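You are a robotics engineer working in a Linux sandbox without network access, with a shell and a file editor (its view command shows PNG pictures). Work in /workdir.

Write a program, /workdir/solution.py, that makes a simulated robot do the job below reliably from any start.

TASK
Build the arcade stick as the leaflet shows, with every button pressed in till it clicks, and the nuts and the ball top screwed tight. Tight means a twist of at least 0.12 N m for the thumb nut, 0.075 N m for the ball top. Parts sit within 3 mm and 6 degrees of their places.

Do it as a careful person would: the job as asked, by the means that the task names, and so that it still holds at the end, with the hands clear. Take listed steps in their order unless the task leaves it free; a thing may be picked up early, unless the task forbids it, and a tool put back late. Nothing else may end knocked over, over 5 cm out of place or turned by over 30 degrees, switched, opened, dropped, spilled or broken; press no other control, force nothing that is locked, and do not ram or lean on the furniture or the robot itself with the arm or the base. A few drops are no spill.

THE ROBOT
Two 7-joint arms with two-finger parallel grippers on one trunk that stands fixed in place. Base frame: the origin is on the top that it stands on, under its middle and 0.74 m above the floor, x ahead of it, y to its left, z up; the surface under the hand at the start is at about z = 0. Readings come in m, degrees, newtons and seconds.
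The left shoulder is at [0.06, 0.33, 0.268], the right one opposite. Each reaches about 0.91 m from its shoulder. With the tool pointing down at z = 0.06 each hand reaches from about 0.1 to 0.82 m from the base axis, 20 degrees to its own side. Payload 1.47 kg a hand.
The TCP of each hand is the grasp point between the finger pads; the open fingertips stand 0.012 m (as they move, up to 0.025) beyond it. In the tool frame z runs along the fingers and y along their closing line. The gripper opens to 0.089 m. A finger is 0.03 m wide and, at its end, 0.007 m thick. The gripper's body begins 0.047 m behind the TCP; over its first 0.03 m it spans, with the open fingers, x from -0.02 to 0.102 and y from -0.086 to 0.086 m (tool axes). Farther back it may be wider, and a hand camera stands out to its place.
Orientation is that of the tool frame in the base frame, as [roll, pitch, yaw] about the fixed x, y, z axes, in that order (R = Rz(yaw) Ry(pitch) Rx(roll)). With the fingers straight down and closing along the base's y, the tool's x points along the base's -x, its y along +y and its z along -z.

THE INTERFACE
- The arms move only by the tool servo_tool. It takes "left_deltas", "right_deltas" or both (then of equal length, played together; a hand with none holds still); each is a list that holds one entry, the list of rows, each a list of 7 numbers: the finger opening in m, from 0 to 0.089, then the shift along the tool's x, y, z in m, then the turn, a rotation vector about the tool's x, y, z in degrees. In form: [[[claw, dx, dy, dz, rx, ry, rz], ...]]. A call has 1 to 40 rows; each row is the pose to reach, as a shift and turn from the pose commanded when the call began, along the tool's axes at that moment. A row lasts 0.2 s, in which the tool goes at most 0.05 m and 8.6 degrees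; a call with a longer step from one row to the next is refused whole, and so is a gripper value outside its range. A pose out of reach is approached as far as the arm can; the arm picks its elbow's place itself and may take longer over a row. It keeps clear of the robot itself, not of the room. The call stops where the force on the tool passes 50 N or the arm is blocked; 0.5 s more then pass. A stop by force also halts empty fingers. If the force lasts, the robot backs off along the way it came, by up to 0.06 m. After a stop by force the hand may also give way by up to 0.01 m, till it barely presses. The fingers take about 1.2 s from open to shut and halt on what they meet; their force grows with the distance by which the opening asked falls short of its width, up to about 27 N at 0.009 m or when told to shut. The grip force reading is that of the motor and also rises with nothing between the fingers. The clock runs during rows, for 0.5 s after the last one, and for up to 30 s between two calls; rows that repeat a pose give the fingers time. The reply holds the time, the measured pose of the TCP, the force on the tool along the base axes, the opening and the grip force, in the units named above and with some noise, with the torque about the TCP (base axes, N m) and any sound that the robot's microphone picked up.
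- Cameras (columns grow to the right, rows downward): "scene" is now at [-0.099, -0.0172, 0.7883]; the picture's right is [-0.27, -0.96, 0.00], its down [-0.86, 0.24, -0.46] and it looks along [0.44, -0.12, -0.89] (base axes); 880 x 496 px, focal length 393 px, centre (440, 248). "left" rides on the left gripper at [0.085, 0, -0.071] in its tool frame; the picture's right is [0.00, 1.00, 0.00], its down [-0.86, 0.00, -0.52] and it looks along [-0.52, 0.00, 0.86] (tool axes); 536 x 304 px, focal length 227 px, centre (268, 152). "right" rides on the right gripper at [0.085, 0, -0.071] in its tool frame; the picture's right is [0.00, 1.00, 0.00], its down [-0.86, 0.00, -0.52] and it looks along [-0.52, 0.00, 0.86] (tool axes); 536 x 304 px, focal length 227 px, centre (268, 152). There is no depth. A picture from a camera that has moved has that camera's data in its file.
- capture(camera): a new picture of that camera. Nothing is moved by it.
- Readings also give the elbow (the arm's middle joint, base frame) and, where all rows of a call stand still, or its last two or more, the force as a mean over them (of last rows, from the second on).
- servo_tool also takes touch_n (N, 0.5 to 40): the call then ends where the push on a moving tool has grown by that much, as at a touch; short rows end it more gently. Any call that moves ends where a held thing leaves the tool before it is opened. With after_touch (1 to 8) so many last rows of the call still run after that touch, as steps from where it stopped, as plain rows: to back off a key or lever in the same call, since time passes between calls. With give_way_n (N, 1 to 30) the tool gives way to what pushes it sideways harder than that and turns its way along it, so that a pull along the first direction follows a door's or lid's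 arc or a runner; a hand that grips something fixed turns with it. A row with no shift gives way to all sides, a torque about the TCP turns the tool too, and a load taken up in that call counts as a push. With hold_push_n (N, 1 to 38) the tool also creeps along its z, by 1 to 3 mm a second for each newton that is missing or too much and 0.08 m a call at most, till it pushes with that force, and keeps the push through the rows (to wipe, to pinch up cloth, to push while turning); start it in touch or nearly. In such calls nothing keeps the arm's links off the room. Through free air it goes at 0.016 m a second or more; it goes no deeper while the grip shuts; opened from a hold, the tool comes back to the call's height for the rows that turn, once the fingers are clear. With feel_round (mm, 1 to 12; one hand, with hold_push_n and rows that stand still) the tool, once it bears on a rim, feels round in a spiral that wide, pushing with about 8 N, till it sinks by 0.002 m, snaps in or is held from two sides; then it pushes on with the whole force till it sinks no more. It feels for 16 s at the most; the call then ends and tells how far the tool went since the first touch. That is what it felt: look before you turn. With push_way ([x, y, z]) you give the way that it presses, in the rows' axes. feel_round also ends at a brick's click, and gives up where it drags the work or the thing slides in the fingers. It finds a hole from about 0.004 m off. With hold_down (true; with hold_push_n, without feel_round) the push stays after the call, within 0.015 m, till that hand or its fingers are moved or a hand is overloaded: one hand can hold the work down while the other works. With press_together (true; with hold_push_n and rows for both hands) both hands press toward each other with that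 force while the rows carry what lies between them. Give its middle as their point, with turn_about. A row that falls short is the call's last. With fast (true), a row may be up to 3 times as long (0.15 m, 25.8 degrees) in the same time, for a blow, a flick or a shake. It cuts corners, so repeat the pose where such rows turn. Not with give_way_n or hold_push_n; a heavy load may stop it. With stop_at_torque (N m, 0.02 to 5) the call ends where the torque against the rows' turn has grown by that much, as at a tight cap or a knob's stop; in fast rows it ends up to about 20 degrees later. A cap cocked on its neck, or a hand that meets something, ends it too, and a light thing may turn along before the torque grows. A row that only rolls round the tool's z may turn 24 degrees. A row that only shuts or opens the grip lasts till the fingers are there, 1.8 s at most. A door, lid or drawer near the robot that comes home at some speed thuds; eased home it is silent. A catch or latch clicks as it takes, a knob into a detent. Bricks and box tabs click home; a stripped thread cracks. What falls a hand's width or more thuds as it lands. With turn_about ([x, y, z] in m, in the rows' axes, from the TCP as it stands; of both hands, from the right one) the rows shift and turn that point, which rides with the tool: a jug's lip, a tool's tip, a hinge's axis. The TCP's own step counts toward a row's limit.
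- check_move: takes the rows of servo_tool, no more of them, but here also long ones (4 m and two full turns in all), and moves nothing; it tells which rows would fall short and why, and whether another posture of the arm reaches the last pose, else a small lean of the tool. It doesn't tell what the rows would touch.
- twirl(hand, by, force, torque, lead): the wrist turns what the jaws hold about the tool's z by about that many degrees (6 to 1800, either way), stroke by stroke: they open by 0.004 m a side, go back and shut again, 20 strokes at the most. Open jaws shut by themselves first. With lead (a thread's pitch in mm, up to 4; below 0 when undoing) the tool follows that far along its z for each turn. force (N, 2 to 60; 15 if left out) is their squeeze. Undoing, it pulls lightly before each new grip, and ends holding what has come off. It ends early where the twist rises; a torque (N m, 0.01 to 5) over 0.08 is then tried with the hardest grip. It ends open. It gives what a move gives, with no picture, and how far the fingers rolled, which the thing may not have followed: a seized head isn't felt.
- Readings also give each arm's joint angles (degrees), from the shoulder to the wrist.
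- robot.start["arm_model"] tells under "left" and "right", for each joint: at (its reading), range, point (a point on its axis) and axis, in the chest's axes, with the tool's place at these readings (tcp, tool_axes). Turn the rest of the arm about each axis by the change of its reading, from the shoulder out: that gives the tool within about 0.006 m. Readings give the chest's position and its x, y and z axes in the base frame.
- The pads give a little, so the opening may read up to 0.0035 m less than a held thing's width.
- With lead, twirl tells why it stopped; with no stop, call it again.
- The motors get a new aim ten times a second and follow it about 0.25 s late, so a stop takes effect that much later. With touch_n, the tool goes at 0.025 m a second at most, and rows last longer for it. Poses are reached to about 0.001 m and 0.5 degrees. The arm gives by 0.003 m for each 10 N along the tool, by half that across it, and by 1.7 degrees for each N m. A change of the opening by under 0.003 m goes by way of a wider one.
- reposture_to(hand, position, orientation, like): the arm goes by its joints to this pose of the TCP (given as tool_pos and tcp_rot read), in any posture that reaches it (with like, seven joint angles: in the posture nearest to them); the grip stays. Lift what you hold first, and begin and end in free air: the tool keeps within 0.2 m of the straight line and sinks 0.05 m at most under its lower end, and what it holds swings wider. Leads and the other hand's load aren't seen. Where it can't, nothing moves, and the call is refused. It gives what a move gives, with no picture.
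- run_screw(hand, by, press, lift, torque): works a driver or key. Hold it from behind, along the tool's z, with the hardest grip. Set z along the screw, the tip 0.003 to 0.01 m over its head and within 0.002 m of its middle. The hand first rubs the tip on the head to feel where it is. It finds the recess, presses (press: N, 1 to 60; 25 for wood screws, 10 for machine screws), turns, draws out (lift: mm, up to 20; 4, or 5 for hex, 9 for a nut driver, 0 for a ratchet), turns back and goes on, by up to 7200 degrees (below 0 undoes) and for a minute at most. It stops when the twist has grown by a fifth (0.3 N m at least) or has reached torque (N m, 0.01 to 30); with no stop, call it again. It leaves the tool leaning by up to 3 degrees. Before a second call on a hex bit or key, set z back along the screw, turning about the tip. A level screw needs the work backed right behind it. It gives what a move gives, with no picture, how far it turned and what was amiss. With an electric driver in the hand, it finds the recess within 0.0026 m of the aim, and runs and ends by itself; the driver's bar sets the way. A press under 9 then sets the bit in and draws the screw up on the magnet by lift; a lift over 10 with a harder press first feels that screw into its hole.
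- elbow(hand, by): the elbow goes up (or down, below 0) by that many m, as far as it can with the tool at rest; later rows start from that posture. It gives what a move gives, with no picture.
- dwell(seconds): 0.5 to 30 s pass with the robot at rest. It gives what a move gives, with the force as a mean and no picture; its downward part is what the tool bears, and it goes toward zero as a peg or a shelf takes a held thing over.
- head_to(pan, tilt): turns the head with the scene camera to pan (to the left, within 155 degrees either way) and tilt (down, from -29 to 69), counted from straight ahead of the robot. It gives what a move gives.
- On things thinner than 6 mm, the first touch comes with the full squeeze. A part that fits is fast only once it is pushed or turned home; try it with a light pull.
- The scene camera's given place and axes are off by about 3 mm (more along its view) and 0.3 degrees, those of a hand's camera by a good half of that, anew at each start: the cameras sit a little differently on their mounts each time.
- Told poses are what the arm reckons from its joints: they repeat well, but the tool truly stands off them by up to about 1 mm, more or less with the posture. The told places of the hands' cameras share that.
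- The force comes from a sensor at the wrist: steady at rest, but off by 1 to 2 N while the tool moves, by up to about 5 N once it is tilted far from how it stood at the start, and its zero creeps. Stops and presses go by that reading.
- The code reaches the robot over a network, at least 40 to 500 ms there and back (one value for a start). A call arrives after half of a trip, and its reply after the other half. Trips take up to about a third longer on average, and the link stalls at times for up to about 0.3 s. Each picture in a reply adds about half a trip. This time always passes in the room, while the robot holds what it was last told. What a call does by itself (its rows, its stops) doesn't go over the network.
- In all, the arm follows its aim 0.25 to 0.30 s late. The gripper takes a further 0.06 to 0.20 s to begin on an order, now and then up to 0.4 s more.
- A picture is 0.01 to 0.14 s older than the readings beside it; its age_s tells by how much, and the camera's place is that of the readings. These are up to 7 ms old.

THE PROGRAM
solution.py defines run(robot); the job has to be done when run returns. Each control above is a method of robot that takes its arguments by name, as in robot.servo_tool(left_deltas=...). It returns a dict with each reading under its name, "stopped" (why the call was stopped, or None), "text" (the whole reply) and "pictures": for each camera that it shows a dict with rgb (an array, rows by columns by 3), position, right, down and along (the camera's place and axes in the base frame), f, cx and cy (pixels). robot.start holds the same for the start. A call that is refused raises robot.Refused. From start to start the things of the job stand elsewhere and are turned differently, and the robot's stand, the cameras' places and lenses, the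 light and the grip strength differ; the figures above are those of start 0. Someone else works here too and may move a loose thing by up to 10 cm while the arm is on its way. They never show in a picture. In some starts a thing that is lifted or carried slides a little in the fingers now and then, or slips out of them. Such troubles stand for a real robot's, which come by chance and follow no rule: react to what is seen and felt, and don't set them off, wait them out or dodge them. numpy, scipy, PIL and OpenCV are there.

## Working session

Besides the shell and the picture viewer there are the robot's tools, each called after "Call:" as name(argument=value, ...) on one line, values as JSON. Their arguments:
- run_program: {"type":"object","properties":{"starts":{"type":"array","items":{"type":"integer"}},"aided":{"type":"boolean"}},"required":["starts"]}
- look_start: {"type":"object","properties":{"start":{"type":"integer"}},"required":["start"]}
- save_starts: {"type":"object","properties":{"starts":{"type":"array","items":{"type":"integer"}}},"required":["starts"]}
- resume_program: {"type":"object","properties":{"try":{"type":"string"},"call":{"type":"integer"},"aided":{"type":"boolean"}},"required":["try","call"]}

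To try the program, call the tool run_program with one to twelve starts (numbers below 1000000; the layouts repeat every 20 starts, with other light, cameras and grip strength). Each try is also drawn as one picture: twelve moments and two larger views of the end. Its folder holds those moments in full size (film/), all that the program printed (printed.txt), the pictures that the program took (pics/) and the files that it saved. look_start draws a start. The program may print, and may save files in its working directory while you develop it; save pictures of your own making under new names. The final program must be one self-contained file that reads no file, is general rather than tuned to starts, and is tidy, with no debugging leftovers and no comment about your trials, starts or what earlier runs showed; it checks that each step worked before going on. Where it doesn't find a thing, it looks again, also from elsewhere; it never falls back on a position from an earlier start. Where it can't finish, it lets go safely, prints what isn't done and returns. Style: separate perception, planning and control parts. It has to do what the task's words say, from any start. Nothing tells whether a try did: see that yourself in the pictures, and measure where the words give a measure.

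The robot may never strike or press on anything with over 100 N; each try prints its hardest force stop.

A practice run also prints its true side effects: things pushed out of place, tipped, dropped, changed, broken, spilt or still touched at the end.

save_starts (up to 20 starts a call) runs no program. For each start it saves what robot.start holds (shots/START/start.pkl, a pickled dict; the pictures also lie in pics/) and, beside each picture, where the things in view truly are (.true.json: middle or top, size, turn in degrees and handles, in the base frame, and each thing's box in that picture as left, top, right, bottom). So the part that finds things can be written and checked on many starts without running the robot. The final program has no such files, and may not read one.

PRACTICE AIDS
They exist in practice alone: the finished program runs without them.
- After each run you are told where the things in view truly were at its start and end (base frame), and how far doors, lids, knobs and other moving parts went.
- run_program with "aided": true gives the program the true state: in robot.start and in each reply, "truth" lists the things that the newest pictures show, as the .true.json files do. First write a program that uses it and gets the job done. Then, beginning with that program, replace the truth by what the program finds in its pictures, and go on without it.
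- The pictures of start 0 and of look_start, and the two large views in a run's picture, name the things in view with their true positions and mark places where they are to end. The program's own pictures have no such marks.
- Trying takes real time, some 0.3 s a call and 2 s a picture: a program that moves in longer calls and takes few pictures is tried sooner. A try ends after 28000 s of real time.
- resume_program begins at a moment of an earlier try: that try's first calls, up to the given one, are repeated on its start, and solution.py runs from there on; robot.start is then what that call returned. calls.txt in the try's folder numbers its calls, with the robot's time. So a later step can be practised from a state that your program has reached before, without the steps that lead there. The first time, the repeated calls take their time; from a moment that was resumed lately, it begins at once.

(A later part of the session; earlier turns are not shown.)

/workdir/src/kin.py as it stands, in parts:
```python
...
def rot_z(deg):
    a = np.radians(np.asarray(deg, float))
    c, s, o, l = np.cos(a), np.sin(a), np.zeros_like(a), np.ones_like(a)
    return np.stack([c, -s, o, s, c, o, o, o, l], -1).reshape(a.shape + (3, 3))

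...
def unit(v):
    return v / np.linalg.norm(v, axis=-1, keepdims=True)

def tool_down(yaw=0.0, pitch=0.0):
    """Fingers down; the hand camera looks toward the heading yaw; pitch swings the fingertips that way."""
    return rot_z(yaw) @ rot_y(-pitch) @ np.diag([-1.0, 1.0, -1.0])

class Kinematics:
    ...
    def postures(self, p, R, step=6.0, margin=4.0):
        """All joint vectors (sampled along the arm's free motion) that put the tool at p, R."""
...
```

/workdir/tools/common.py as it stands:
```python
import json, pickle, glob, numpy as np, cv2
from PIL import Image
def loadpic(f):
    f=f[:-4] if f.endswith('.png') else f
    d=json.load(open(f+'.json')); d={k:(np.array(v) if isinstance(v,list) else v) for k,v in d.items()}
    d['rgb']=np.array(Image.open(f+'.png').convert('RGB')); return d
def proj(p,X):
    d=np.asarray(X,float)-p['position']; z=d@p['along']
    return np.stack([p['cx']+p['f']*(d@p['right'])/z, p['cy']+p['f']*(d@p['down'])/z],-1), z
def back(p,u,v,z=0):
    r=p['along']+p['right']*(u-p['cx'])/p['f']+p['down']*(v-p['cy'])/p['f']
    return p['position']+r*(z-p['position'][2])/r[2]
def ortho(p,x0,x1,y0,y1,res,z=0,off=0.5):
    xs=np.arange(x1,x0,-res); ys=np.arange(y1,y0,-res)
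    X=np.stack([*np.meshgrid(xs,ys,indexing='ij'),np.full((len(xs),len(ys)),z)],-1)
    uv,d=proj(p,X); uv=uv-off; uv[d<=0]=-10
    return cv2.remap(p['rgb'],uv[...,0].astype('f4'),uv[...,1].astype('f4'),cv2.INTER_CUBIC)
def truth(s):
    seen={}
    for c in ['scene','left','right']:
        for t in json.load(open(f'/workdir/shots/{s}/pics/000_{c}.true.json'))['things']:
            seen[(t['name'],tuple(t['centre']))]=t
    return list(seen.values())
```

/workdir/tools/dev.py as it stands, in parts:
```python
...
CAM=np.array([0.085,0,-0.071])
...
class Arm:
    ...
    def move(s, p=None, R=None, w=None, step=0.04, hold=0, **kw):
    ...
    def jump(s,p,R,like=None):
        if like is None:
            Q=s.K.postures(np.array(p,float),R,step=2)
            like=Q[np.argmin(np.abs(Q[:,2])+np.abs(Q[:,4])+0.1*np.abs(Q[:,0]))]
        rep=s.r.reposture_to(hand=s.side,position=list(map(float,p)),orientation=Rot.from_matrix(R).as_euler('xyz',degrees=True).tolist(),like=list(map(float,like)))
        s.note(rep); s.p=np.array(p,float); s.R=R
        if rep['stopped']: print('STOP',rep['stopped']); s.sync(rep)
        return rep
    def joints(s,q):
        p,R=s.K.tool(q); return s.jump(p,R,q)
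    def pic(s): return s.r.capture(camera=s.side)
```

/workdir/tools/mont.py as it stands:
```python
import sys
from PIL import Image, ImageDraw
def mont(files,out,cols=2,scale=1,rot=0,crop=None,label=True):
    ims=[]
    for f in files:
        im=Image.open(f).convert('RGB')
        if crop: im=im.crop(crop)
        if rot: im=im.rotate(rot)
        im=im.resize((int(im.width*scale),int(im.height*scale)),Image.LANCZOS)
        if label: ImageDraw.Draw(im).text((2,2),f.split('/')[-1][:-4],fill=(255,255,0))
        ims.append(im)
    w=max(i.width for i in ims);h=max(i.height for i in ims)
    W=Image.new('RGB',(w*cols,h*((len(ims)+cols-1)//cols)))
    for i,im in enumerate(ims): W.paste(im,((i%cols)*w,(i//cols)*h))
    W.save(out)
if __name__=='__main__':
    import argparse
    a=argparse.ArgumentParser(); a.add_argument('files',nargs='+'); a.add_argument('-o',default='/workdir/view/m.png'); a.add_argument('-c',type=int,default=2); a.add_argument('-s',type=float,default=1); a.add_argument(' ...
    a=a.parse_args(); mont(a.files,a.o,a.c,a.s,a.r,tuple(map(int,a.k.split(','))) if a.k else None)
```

View /workdir/view/m.png

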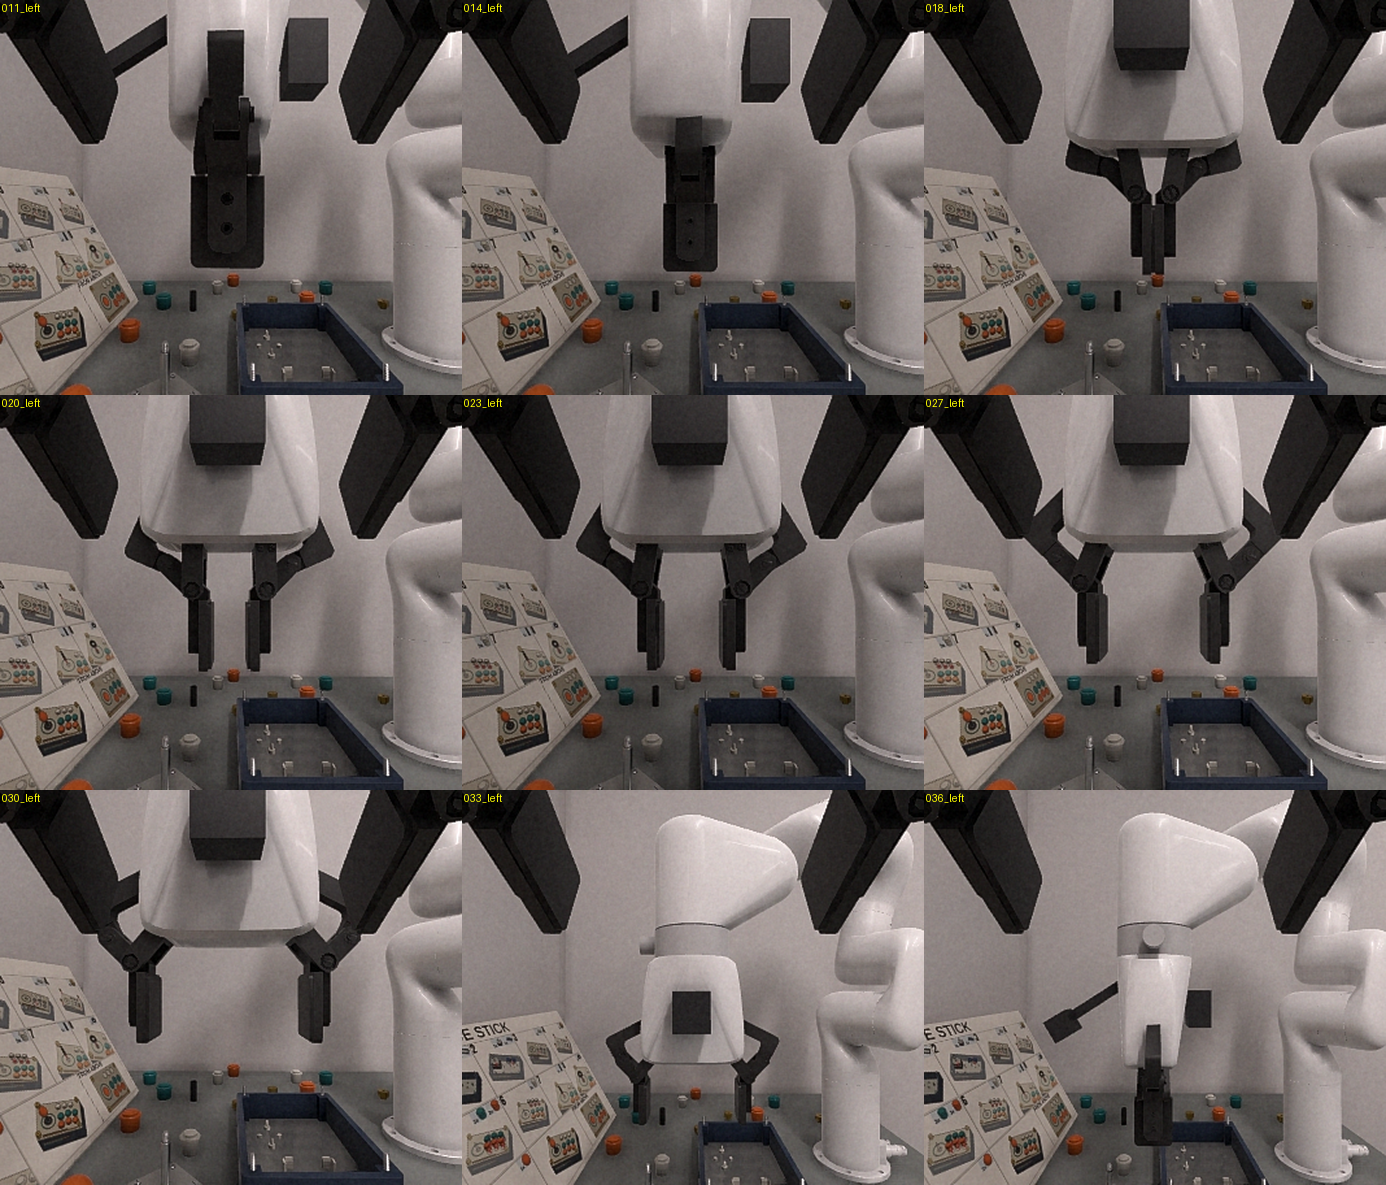

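```bash
cd /workdir; cat >> tools/common.py <<'EOF'
def plane(p,o,ex,ey,x0,x1,y0,y1,res,grid=0.01,off=0.5,gain=1.0,gamma=1.0):
    xs=np.arange(x0,x1,res); ys=np.arange(y0,y1,res)
    X=np.array(o)+xs[None,:,None]*np.array(ex)+ys[:,None,None]*np.array(ey)
    uv,d=proj(p,X); uv=uv-off; uv[d<=0]=-10
    im=cv2.remap(p['rgb'],uv[...,0].astype('f4'),uv[...,1].astype('f4'),cv2.INTER_CUBIC)
    im=np.clip(255*(im/255.)**gamma*gain,0,255).astype('u1')
    if grid:
        ov=im.copy()
        for k in range(int(np.ceil(x0/grid)),int(x1/grid)+1):
            c=int(round((k*grid-x0)/res)); cv2.line(ov,(c,0),(c,len(ys)),(0,255,0) if k%5==0 else (255,255,0)); cv2.putText(im,str(int(round(k*grid*1000))),(c+1,10),0,0.33,(255,0,0))
        for k in range(int(np.ceil(y0/grid)),int(y1/grid)+1):
            c=int(round((k*grid-y0)/res)); cv2.line(ov,(0,c),(len(xs),c),(0,255,0) if k%5==0 else (255,255,0)); cv2.putText(im,str(int(round(k*grid*1000))),(0,c-1),0,0.33,(255,0,0))
        im=cv2.addWeighted(im,0.75,ov,0.25,0)
    return im
def save(ims,cols,out='/workdir/view/m.png'):
    h=max(i.shape[0] for i in ims); w=max(i.shape[1] for i in ims)
    W=np.zeros((h*((len(ims)+cols-1)//cols),w*cols,3),'u1')
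    for k,i in enumerate(ims): W[k//cols*h:k//cols*h+i.shape[0],k%cols*w:k%cols*w+i.shape[1]]=i if i.ndim==3 else i[...,None]
    Image.fromarray(W).save(out)
EOF
cat > /tmp/o.py <<'EOF'
import sys; sys.path.insert(0,'/workdir/tools')
from common import *
ims=[]
for n in (18,20,23,27,30):
    p=loadpic(f'runs/004_start4/pics/{n:03d}_left')
    ims.append(plane(p,[0.35,-0.08+0.015,0.2],[-1,0,0],[0,0,-1],-0.01,0.09,-0.07,0.03,0.00022,gamma=0.6))
p=loadpic(f'runs/004_start4/pics/036_left')
ims.append(plane(p,[0.35,-0.08,0.2],[-1,0,0],[0,0,-1],-0.16,0.18,-0.31,0.03,0.00075,grid=0.02,gamma=0.8))
save(ims,3)
EOF
python3 /tmp/o.py
```

```text
(no output)
```

View /workdir/view/m.png

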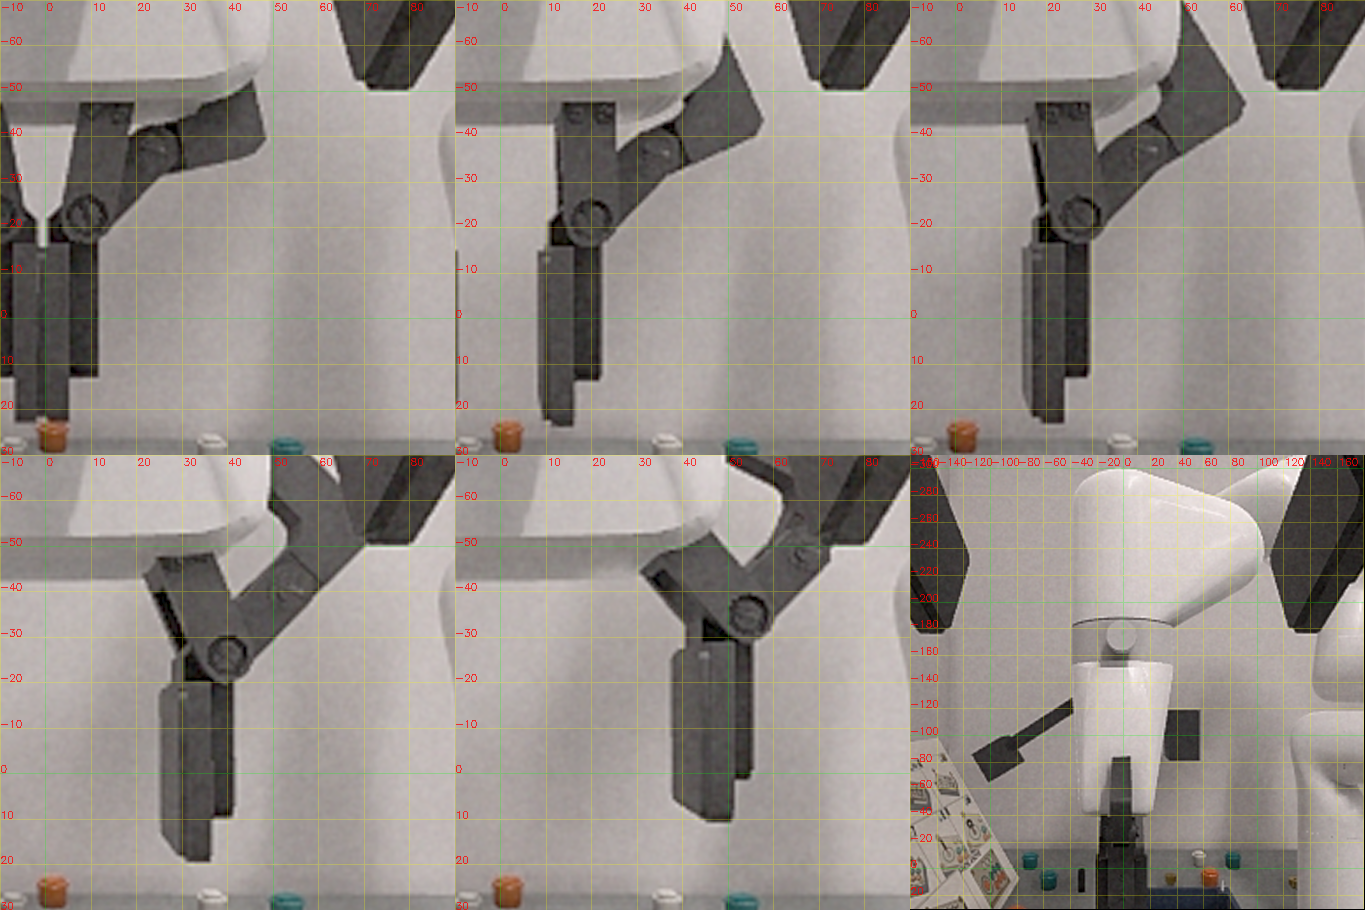

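```bash
cd /workdir
cat > solution.py <<'EOF'
import sys; sys.path.insert(0,'/workdir/tools')
from dev import *
def aim(A,target,dist,yaw,pitch,jump=True):
    R=tool_down(yaw,pitch); along=R@np.array([-0.5158,0,0.8567])
    p=np.array(target)-along*dist-R@CAM
    Q=A.K.postures(p,R,step=2)
    if not len(Q): print('none',target,yaw,pitch); return
    like=Q[np.argmin(np.abs(Q[:,2])+0.5*np.abs(Q[:,4])+0.1*np.abs(Q[:,0]))]
    try:
        if jump: A.jump(p,R,like)
        else: A.move(p,R)
    except A.r.Refused as e: print('refused',e); return
    A.pic(); print(target,dist,yaw,pitch,A.q)
def run(robot):
    L=Arm(robot,'left'); A=Arm(robot,'right')
    L.joints([-30,-30,0,125,0,85,0])
    A.joints([30,-20,0,120,0,80,0])
    P=[0.283,0.132,0.015]; C=[0.277,-0.09,0.03]
    for yaw in (90,180,270): aim(A,P,0.21,yaw,0)
    for yaw in (180,0): aim(A,P,0.19,yaw,-31)
    aim(A,C,0.24,0,-31)
    aim(A,[0.277,-0.04,0.0],0.20,0,-31,False)
    aim(A,[0.30,-0.14,0.0],0.20,0,-31,False)
    for yaw in (90,180,270): aim(A,C,0.22,yaw,0)
    aim(A,C,0.22,0,20)
    aim(A,[0.443,-0.051,0.03],0.2,0,20,False)
    aim(A,[0.46,0.04,0.015],0.17,0,25,False)
    aim(A,[0.43,-0.19,0.015],0.16,0,30,False)
    aim(A,[0.44,-0.25,0.015],0.16,0,30,False)
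    aim(A,[0.43,-0.19,0.1],0.2,0,10,False)
    A.joints([10,-20,0,120,0,80,0])
    B=[0.477,0.232,0.005]
    aim(L,B,0.25,29,0)
    aim(L,B,0.15,29,0,False)
    aim(L,B,0.15,29,30,False)
    aim(L,B,0.15,29,-31,False)
    aim(L,B,0.17,-61,25,False)
    aim(L,[0.3,0.13,0.1],0.2,-90,20,False)
    aim(L,[0.283,0.132,0.01],0.2,-90,30,False)
EOF
```

```text
(no output)
```

Call:
run_program(starts=[0], aided=true)

```text
start 0: the program ran to its end; ended at 80 s after 51 calls; force stops 0; side effects: pc shield is still touched; picture: runs/005_start0/film.png
truly, at the start (base frame, m): encoder board middle [0.477, 0.232, 0.006], turned 29.0 degrees; lever unit middle [0.443, -0.051, 0.042], turned 17.0 degrees; control panel middle [0.283, 0.132, 0.014], turned 3.0 degrees; shaft sleeve middle [0.459, 0.006, 0.019], turned 106.0 degrees; dust washer middle [0.46, 0.071, 0.011], turned 83.0 degrees; thumb nut middle [0.379, -0.039, 0.008], turned -54.0 degrees; thumb nut middle [0.072, -0.153, 0.008], turned 117.0 degrees; thumb nut middle [0.458, -0.175, 0.008], turned -7.0 degrees; thumb nut middle [0.447, -0.38, 0.008], turned 82.0 degrees; orange button middle [0.283, -0.449, 0.014], turned -98.0 degrees; orange button middle [0.405, -0.195, 0.014], turned -50.0 degrees; orange button middle [0.339, -0.371, 0.014], turned 128.0 degrees; teal button middle [0.317, -0.244, 0.014], turned -13.0 degrees; teal button middle [0.117, -0.216, 0.014], turned -159.0 degrees; teal button middle [0.218, -0.304, 0.014], turned 118.0 degrees; white button middle [0.149, -0.055, 0.014], turned 134.0 degrees
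truly, at the end (base frame, m): encoder board middle [0.488, 0.143, 0.006], turned 13.0 degrees; lever unit middle [0.443, -0.051, 0.042], turned 17.0 degrees; control panel middle [0.283, 0.132, 0.014], turned 3.0 degrees; shaft sleeve middle [0.459, 0.006, 0.019], turned 106.0 degrees; dust washer middle [0.46, 0.071, 0.011], turned 83.0 degrees; thumb nut middle [0.379, -0.039, 0.008], turned -54.0 degrees; thumb nut middle [0.072, -0.153, 0.008], turned 117.0 degrees; thumb nut middle [0.458, -0.175, 0.008], turned -7.0 degrees; thumb nut middle [0.447, -0.38, 0.008], turned 82.0 degrees; orange button middle [0.283, -0.449, 0.014], turned -98.0 degrees; orange button middle [0.405, -0.195, 0.014], turned -50.0 degrees; orange button middle [0.339, -0.371, 0.014], turned 128.0 degrees; teal button middle [0.317, -0.244, 0.014], turned -13.0 degrees; teal button middle [0.117, -0.216, 0.014], turned -159.0 degrees; teal button middle [0.218, -0.304, 0.014], turned 118.0 degrees; white button middle [0.149, -0.055, 0.014], turned 134.0 degrees
[0.283, 0.132, 0.015] 0.21 90 0 [ 58.2  11.9   5.2 120.5  -1.7  47.9 154.4]
[0.283, 0.132, 0.015] 0.21 180 0 [ 62.4  17.1  -0.5 113.1   0.3  49.8  61.7]
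[0.283, 0.132, 0.015] 0.21 270 0 [ 60.8  19.    4.9 110.4  -2.   50.8 -23.2]
[0.283, 0.132, 0.015] 0.19 180 -31 [ 76.5  13.9   1.2 126.  -47.3  43.4 113.9]
[0.283, 0.132, 0.015] 0.19 0 -31 [  48.7   34.5    2.7   91.5   22.8   75.7 -138.7]
[0.277, -0.09, 0.03] 0.24 0 -31 [  35.1    2.2   -2.3  125.3   16.6   79.6 -153.9]
[0.277, -0.04, 0.0] 0.2 0 -31 [  31.7   13.8    6.9  123.5   18.5   68.7 -151.7]
[0.3, -0.14, 0.0] 0.2 0 -31 [  24.2    8.4    1.9  130.2   13.7   70.1 -161.6]
[0.277, -0.09, 0.03] 0.22 90 0 [ 40.8 -27.    3.4 156.6   2.   50.4 132.5]
[0.277, -0.09, 0.03] 0.22 180 0 [ 42.2 -18.1   2.3 149.5   0.6  48.5  44. ]
[0.277, -0.09, 0.03] 0.22 270 0 [ 46.8 -17.7   4.4 149.2   1.6  48.3 -40. ]
STOP stopped (right hand): the arm was blocked; the commanded pose is now the measured one
[0.277, -0.09, 0.03] 0.22 0 20 [ 60.5 -26.3   3.6 159.5 -16.7  44.6 -72.4]
[0.443, -0.051, 0.03] 0.2 0 20 [  51.4   -3.7   -8.7  145.9  -32.3   26.4 -109.6]
[0.46, 0.04, 0.015] 0.17 0 25 [ 54.8  15.5  -6.4 129.  -43.5  24.7 -92.8]
[0.43, -0.19, 0.015] 0.16 0 30 [ 39.   -7.4 -22.7 158.8 -95.5  10.7 -71.6]
[0.44, -0.25, 0.015] 0.16 0 30 [  36.8   -8.1  -34.5  158.5 -109.9    5.4  -70.4]
STOP stopped in row 3 (right hand): the arm was blocked (forearm on something outside); the commanded pose is now the measured one
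[0.43, -0.19, 0.1] 0.2 0 10 [  36.1  -15.9  -30.1  163.6  -69.5   11.8 -107.8]
[0.477, 0.232, 0.005] 0.25 29 0 [  14.    -7.2    3.6  138.9    0.4   48.5 -133.6]
[0.477, 0.232, 0.005] 0.15 29 0 [  11.3    9.7    1.2  135.8   -0.4   34.5 -138. ]
[0.477, 0.232, 0.005] 0.15 29 30 [ 25.5   3.7  -6.9 148.8 -74.4  22.2 -63.4]
[0.477, 0.232, 0.005] 0.15 29 -31 [  -0.6   31.4    3.7  104.5   14.6   71.2 -156.2]
[0.477, 0.232, 0.005] 0.17 -61 25 [ -87.9   87.9   91.1  141.4  -83.6   70.2 -175.6]
[0.3, 0.13, 0.1] 0.2 -90 20 [ -64.3  100.3  120.1  143.2  -64.8   99.  -174.5]
STOP stopped in row 3 (left hand): the arm was blocked (forearm on something outside); the commanded pose is now the measured one
[0.283, 0.132, 0.01] 0.2 -90 30 [ -70.3  116.4  114.4  151.7  -74.4  103.2 -175.6]
```

```bash
cd /workdir; P=runs/005_start0/pics; ls $P/*.png | xargs -n1 basename | tr '\n' ' '; python3 tools/mont.py $(ls $P/*_right.png | sed -n '2,13p') -c 3 -s 1 -r 180;  python3 tools/mont.py $(ls $P/*_right.png | sed -n '14,17p') $(ls $P/*_left.png | sed -n '2,8p')  -c 3 -s 1 -r 180 -o view/m2.png
```

```text
000_left.png 000_right.png 000_scene.png 005_right.png 008_right.png 010_right.png 013_right.png 016_right.png 018_right.png 020_right.png 023_right.png 026_right.png 028_right.png 031_right.png 033_right.png 035_right.png 038_right.png 040_right.png 042_right.png 045_right.png 049_left.png 051_left.png 053_left.png 056_left.png 058_left.png 061_left.png 063_left.png 
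```

View /workdir/view/m.png

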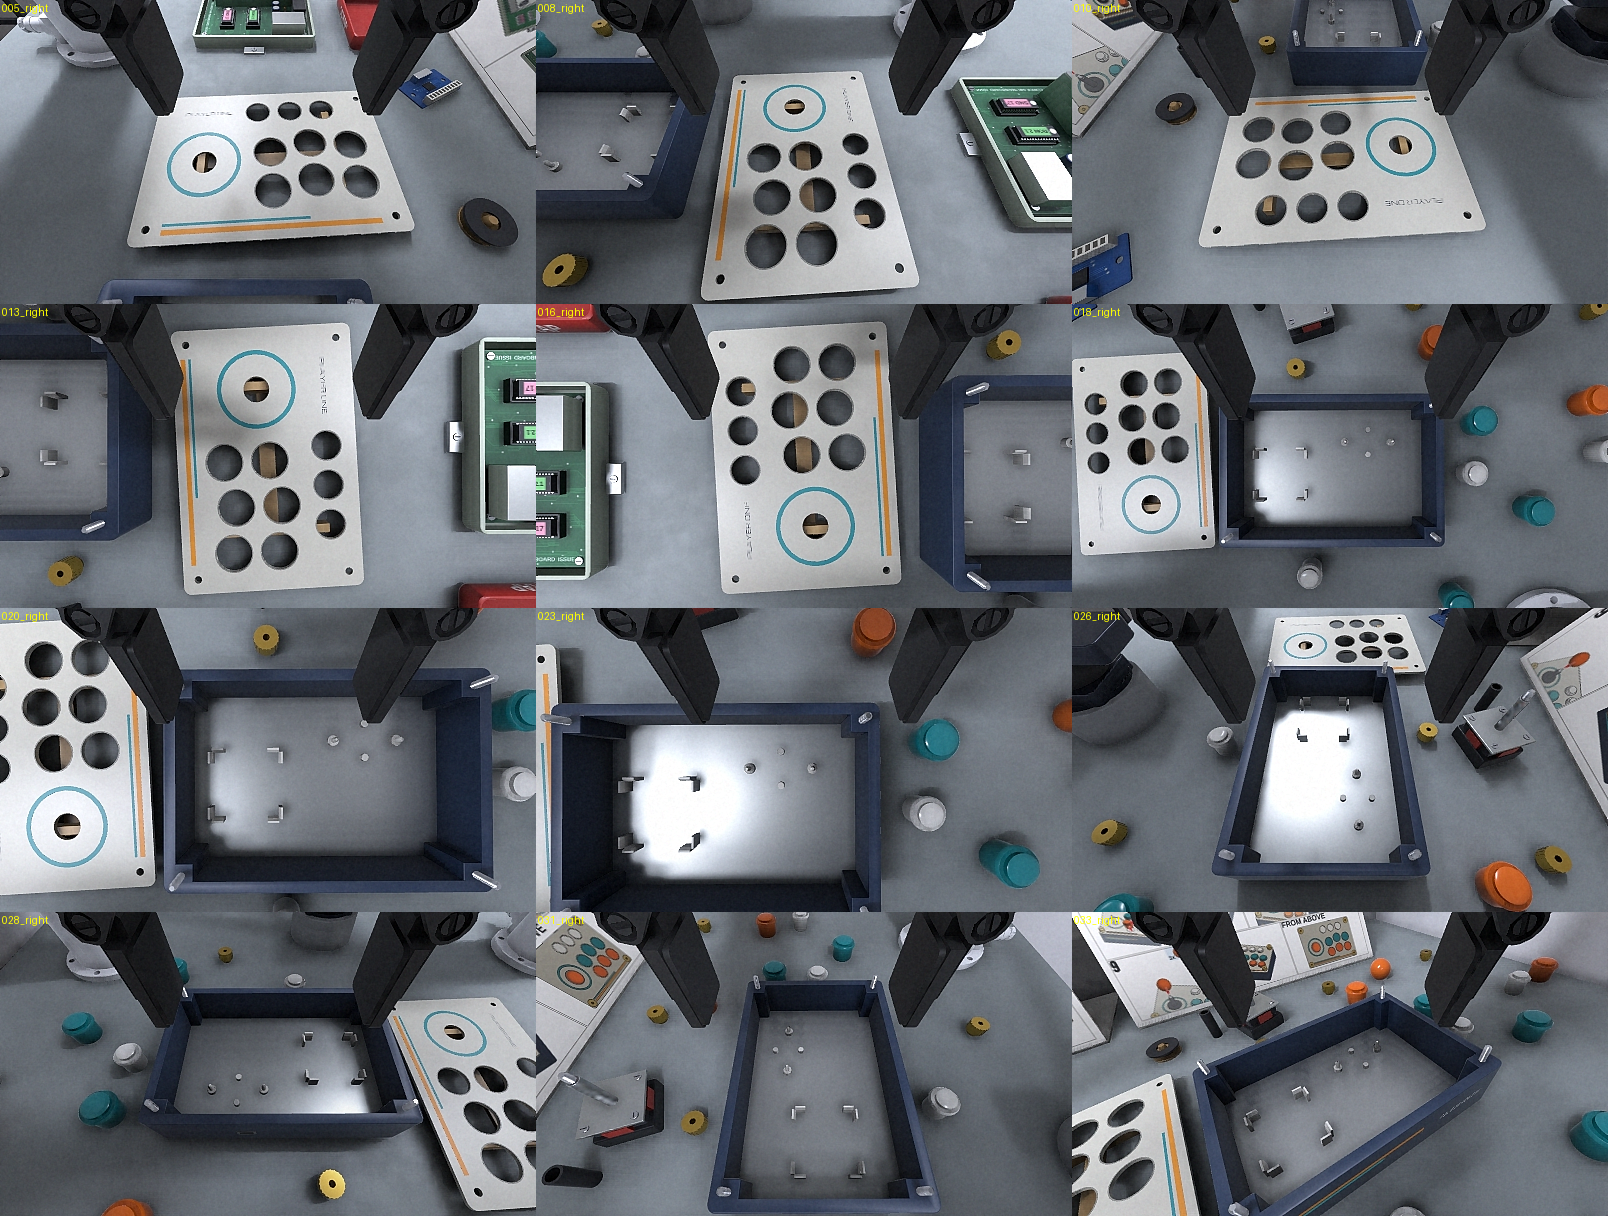

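View /workdir/view/m2.png

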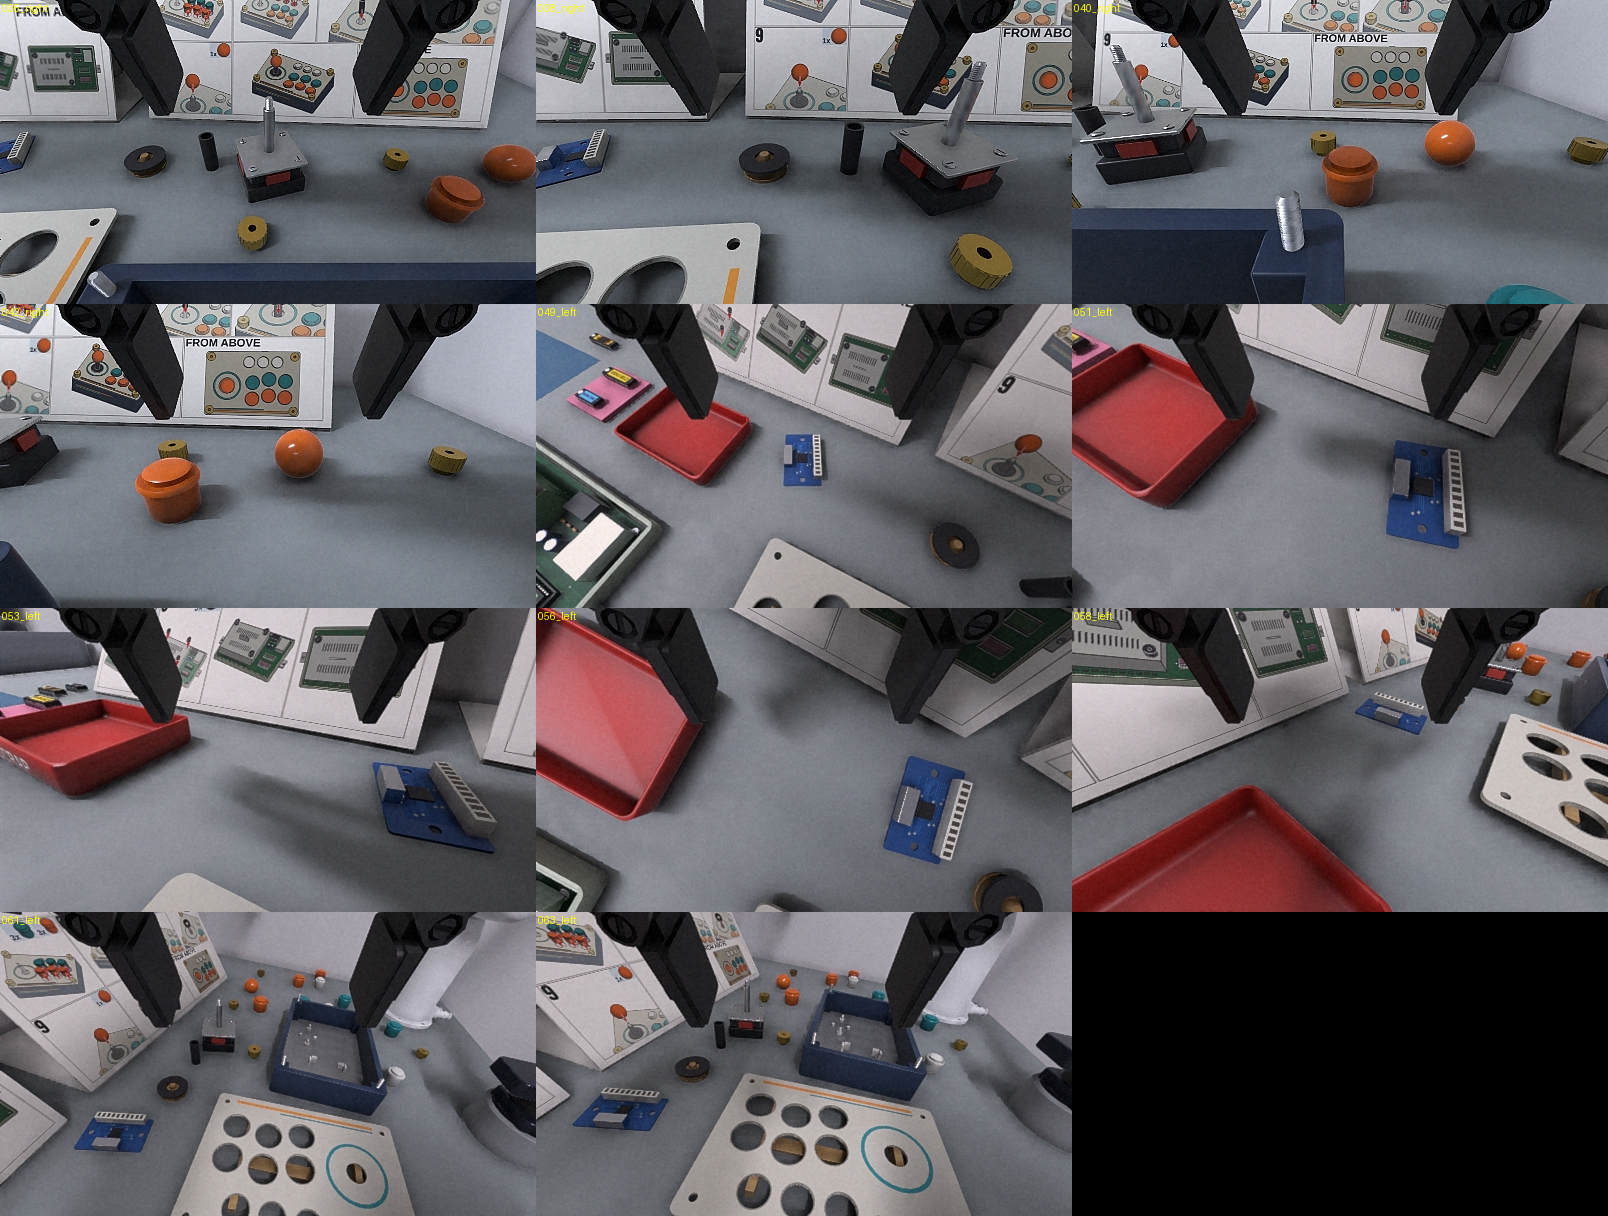

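```bash
cd /workdir; cat > /tmp/o.py <<'EOF'
import sys; sys.path.insert(0,'/workdir/tools')
from common import *
ims=[]
a=np.radians(3)
p=loadpic(f'runs/005_start0/pics/016_right')
ims.append(plane(p,[0.283,0.132,0.015],[np.cos(a),np.sin(a),0],[np.sin(a),-np.cos(a),0],-0.12,0.12,-0.085,0.085,0.00033))
p=loadpic(f'runs/005_start0/pics/020_right')
ims.append(plane(p,[0.277,-0.09,0.05],[0,-1,0],[-1,0,0],-0.12,0.12,-0.085,0.085,0.00033,gamma=0.6))
ims.append(plane(p,[0.277,-0.09,0.012],[0,-1,0],[-1,0,0],-0.12,0.12,-0.085,0.085,0.00033,gamma=0.8))
p=loadpic(f'runs/005_start0/pics/026_right')
ims.append(plane(p,[0.277,-0.09,0.05],[0,-1,0],[-1,0,0],-0.12,0.12,-0.085,0.085,0.00033,gamma=0.6))
save(ims,2)
EOF
python3 /tmp/o.py
```

```text
(no output)
```

View /workdir/view/m.png

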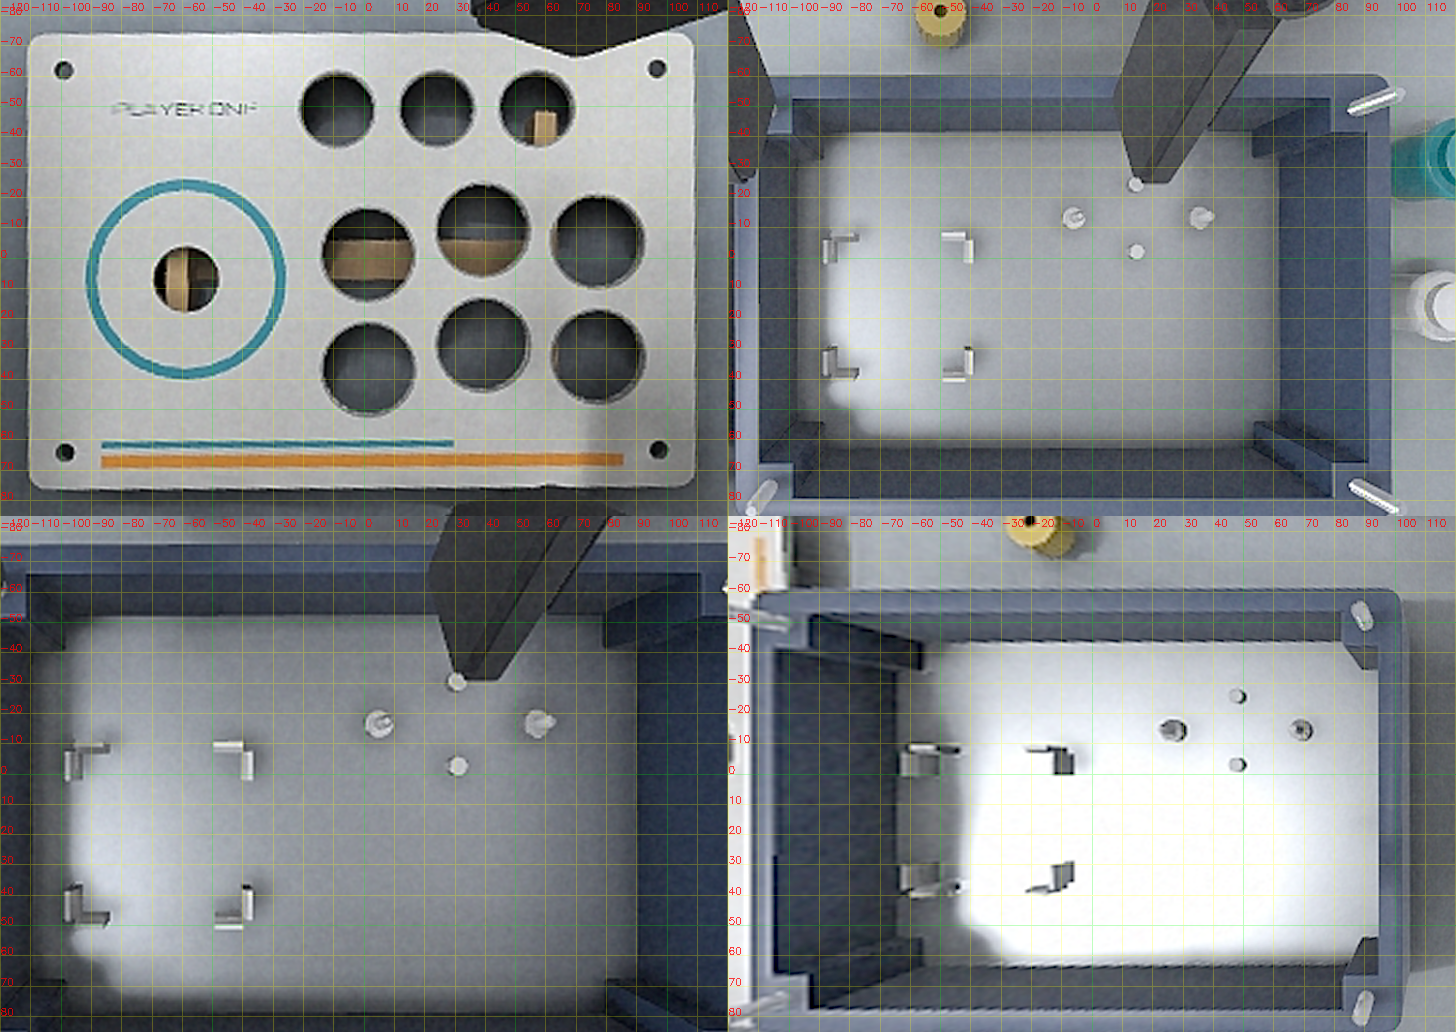

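```bash
cd /workdir; cat > tools/bundle.py <<'EOF'
"""dev tool: multi-view edge bundle fit with named parameters (mm, deg)"""
import sys; sys.path.insert(0,'/workdir/src'); sys.path.insert(0,'/workdir/tools')
from common import *
from kin import *
from scipy.optimize import least_squares
Rot=Rotation
CAMP=dict(cx=0,cy=0,cz=0,rx=0,ry=0,rz=0,fs=0,k1=0)
def cam(p,g):
    A=np.stack([p['right'],p['down'],p['along']],1)
    return p['position']+A@np.array([g['cx'],g['cy'],g['cz']])/1000, A@Rot.from_rotvec([g['rx'],g['ry'],g['rz']],degrees=True).as_matrix()
def prj(p,g,X):
    c,A=cam(p,g); d=(X-c)@A; n=d[:,:2]/d[:,2:]
    n=n*(1+g['fs']/100+g['k1']/100*np.sum(n*n,1,keepdims=True))
    return n*p['f']+[p['cx']-.5,p['cy']-.5]
def fixed(p,g):
    c,A=cam(p,g); q=dict(p); q.update(position=c,right=A[:,0],down=A[:,1],along=A[:,2]); return q
def circle(x,y,z,r,n=32,a0=0,a1=360):
    a=np.radians(np.linspace(a0,a1,n,endpoint=False)+(a1-a0)/n/2); N=np.stack([np.cos(a),np.sin(a),0*a],1)
    return np.array([x,y,z])+r*N, np.cross([0,0,1],N), N
def line(a,b,out,n=12):
    a=np.array(a,float);b=np.array(b,float); t=(np.arange(n)+.5)/n
    return a+t[:,None]*(b-a), np.tile(unit(b-a),(n,1)), np.tile(np.array(out,float),(n,1))
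def run(pics,model,g,free,reaches=(6,4,2.5,2,2),show=None,minc=6):
    """model(g,eye)-> list of (P,T,N,chan,use) world metres; chan rgb weights: rises outward; None=any"""
    g=dict(g)
    for p in pics: p['F']=cv2.GaussianBlur(p['rgb'].astype('f4'),(0,0),0.6)
    def pts(p,g): 
        return model(g,cam(p,g)[0])
    for reach in reaches:
        obs=[]
        for p in pics:
            o=[]
            for P,T,N,ch,use in pts(p,g):
                uv=prj(p,g,P); t=unit(prj(p,g,P+T*1e-4)-uv); n=np.stack([-t[:,1],t[:,0]],1); n*=np.sign(np.sum((prj(p,g,P+N*1e-4)-uv)*n,1))[:,None]
                s=np.arange(-reach-.5,reach+.51,0.25); S=(uv[:,None]+s[None,:,None]*n[:,None]).astype('f4')
                I=cv2.remap(p['F'],S[...,0],S[...,1],cv2.INTER_CUBIC,borderMode=cv2.BORDER_REPLICATE)
                D=I[:,4:]-I[:,:-4]; D=np.linalg.norm(D,axis=2)/1.7 if ch is None else D@np.array(ch,float)
                k=D.argmax(1); kk=np.clip(k,1,D.shape[1]-2); i=np.arange(len(k)); a,b,c=D[i,kk-1],D[i,kk],D[i,kk+1]
                off=s[2:-2][kk]+0.25*np.clip((a-c)/(2*(a-2*b+c)-1e-9),-1,1)
                ok=use&(k==kk)&(b>minc)&(uv[:,0]>3)&(uv[:,0]<p['rgb'].shape[1]-4)&(uv[:,1]>3)&(uv[:,1]<p['rgb'].shape[0]-4)
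                o.append((uv+off[:,None]*n,n,ok))
            obs.append([np.concatenate(z) for z in zip(*o)])
        def res(x,split=False):
            h=dict(g); h.update(zip(free,x)); r=[]
            for p,(m,n,ok) in zip(pics,obs):
                P=np.concatenate([e[0] for e in pts(p,h)]); r.append(np.sum((prj(p,h,P)-m)*n,1)[ok])
            return r if split else np.concatenate(r+[0.01*(x-x0)])
        x0=np.array([g[k] for k in free],float)
        sol=least_squares(res,x0,loss='cauchy',f_scale=reach/8,diff_step=None,x_scale=1,max_nfev=12)
        g.update(zip(free,sol.x))
    print('median res',[round(float(np.median(np.abs(r))),2) for r in res(sol.x,True)],[int(o[2].sum()) for o in obs])
    print({k:round(float(g[k]),2) for k in free})
    if show:
        ims=[]
        for p,(m,n,ok) in zip(pics,obs):
            E=pts(p,g); P=np.concatenate([e[0] for e in E]); use=np.concatenate([e[4] for e in E]); uv=prj(p,g,P)
            lo=np.maximum(uv.min(0)-12,0).astype(int); hi=np.minimum(uv.max(0)+12,p['rgb'].shape[1::-1]).astype(int)
            k=show/max(hi-lo); im=cv2.resize((255*(p['rgb'][lo[1]:hi[1],lo[0]:hi[0]]/255)**.7).astype('u1'),None,fx=k,fy=k,interpolation=cv2.INTER_CUBIC)
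            for a,o in zip(uv[use],ok[use]): cv2.circle(im,tuple(np.round(((a-lo+.5)*k-.5)*16).astype(int)),16,(0,255,0) if o else (255,0,0),-1,cv2.LINE_AA,4)
            ims.append(im)
        save(ims,min(len(ims),max(1,1500//show)))
    return g
def place(E,x,y,yaw,eye,z=0):
    R=rot_z(yaw); o=np.array([x,y,z])/1000; out=[]
    for (P,T,N),ch,vis in E:
        P=P/1000@R.T+o; T=T@R.T; N=N@R.T; s=np.sum(N*unit(eye-P),1)
        use=np.ones(len(P),bool) if vis==0 else (s*vis>0.0)
        out.append((P,T,N,ch,use))
    return out
EOF
cat > /tmp/b1.py <<'EOF'
import sys; sys.path.insert(0,'/workdir/tools')
from bundle import *
pics=[loadpic(f'runs/005_start0/pics/{n:03d}_right') for n in (5,8,10,13,16)]
H={'t1':(2,2),'t2':(40,10),'t3':(78,6),'o1':(2,-36),'o2':(40,-28),'o3':(78,-32),'w1':(-8,50),'w2':(25,50),'w3':(58,50),'l':(-58,-6)}
g=dict(CAMP,x=282.5,y=131.2,yaw=3.2,z=15,rt=15.2,rw=12.2,rl=10.5,rc=3.1,sx=98,sy=63,gx=-58,gy=-6,r1=30,r2=33,a=110,b=75,s1=-64,s2=-68,s3=-59.5,s4=-61.5,th=3)
for k,(x,y) in H.items(): g[k+'x'],g[k+'y']=x,y
L=np.array([1,1,1])/3; TEAL=np.array([-1,.3,.7])
def model(g,eye):
    E=[];z=g['z']
    for k in H:
        r=g['rw' if k[0]=='w' else 'rl' if k=='l' else 'rt']
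        E.append((circle(g[k+'x'],g[k+'y'],z,r),L,1))
        E.append((circle(g[k+'x'],g[k+'y'],z-g['th'],r),L,-1))
    for a in (1,-1):
        for b in (1,-1): E.append((circle(a*g['sx'],b*g['sy'],z,g['rc'],12),L,1))
        E.append((line((a*g['a'],-65,z),(a*g['a'],65,z),(a,0,0),20),-L,-1))
        E.append((line((-100,a*g['b'],z),(100,a*g['b'],z),(0,a,0),30),-L,-1))
    E.append((circle(g['gx'],g['gy'],z,g['r1'],60),-L,0)); E.append((circle(g['gx'],g['gy'],z,g['r2'],60),L,0))
    E.append((line((-80,g['s1'],z),(80,g['s1'],z),(0,1,0),30),(0,0,1),0)); E.append((line((-80,g['s2'],z),(80,g['s2'],z),(0,-1,0),30),(0,0,1),0))
    return place(E,g['x'],g['y'],g['yaw'],eye)
g=run(pics,model,g,['x','y','yaw','z','cx','cy','cz','rx','ry','rz'])
g=run(pics,model,g,[k for k in g if k not in ('fs','k1','s3','s4','th')],reaches=(2,2),show=500)
pickle.dump({k:g[k] for k in CAMP},open('/tmp/cam0r.pkl','wb'))
g=run(pics,model,g,['x','y','yaw','z','cx','cy','cz','rx','ry','rz','fs','k1','th'],reaches=(2,2))
EOF
time python3 /tmp/b1.py
```

```text
median res [0.31, 0.3, 0.23, 0.3, 0.24] [568, 586, 535, 601, 596]
{'x': 283.41, 'y': 131.0, 'yaw': 3.09, 'z': 14.49, 'cx': 0.25, 'cy': 1.01, 'cz': 0.3, 'rx': -0.06, 'ry': -0.1, 'rz': 0.11}
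median res [0.25, 0.27, 0.17, 0.23, 0.16] [582, 605, 561, 602, 599]
{'cx': 0.56, 'cy': 0.98, 'cz': -0.55, 'rx': -0.07, 'ry': -0.18, 'rz': 0.25, 'x': 283.4, 'y': 130.95, 'yaw': 2.94, 'z': 14.69, 'rt': 15.46, 'rw': 12.41, 'rl': 11.2, 'rc': 3.07, 'sx': 98.33, 'sy': 63.32, 'gx': -58.15, 'gy': -5.92, 'r1': 29.45, 'r2': 33.08, 'a': 110.41, 'b': 75.33, 's1': -64.15, 's2': -68.2, 't1x': 2.12, 't1y': 1.97, 't2x': 40.33, 't2y': 9.97, 't3x': 78.13, 't3y': 5.98, 'o1x': 2.22, 'o1y': -36.06, 'o2x': 40.27, 'o2y': -28.17, 'o3x': 78.15, 'o3y': -32.11, 'w1x': -7.92, 'w1y': 50.26, 'w2x': 25.24, 'w2y': 50.21, 'w3x': 58.27, 'w3y': 50.1, 'lx': -58.6, 'ly': -5.94}
median res [0.16, 0.24, 0.16, 0.25, 0.19] [582, 623, 577, 612, 618]
{'x': 283.41, 'y': 130.89, 'yaw': 3.0, 'z': 14.59, 'cx': 0.5, 'cy': 0.9, 'cz': -1.43, 'rx': -0.09, 'ry': -0.16, 'rz': 0.16, 'fs': 0.39, 'k1': 0.4, 'th': 0.19}
real	0m12.320s
user	0m17.582s
sys	0m0.136s
```

```bash
cd /workdir; P=runs/005_start0/pics; python3 - <<'EOF'
import sys; sys.path.insert(0,'/workdir/tools')
from common import *
def z(n,x,y,r,k,cam='right',rot=True):
    im=loadpic(f'runs/005_start0/pics/{n:03d}_{cam}')['rgb'][::-1,::-1]
    im=im[max(0,y-r):y+r,max(0,x-r):x+r]
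    return cv2.resize((255*(im/255)**.75).astype('u1'),(k,k),interpolation=cv2.INTER_CUBIC)
save([z(8,245,240,60,380),z(38,410,135,80,380),z(42,170,185,50,380),z(42,300,150,40,380),z(38,228,165,40,380),z(38,440,258,42,380),z(40,218,228,50,380),z(53,435,200,70,380,'left'),z(26,262,110,40,380),z(26,285,192,40,380),z(28,325,145,42,380),z(28,238,178,40,380)],4)
EOF
```

```text
(no output)
```

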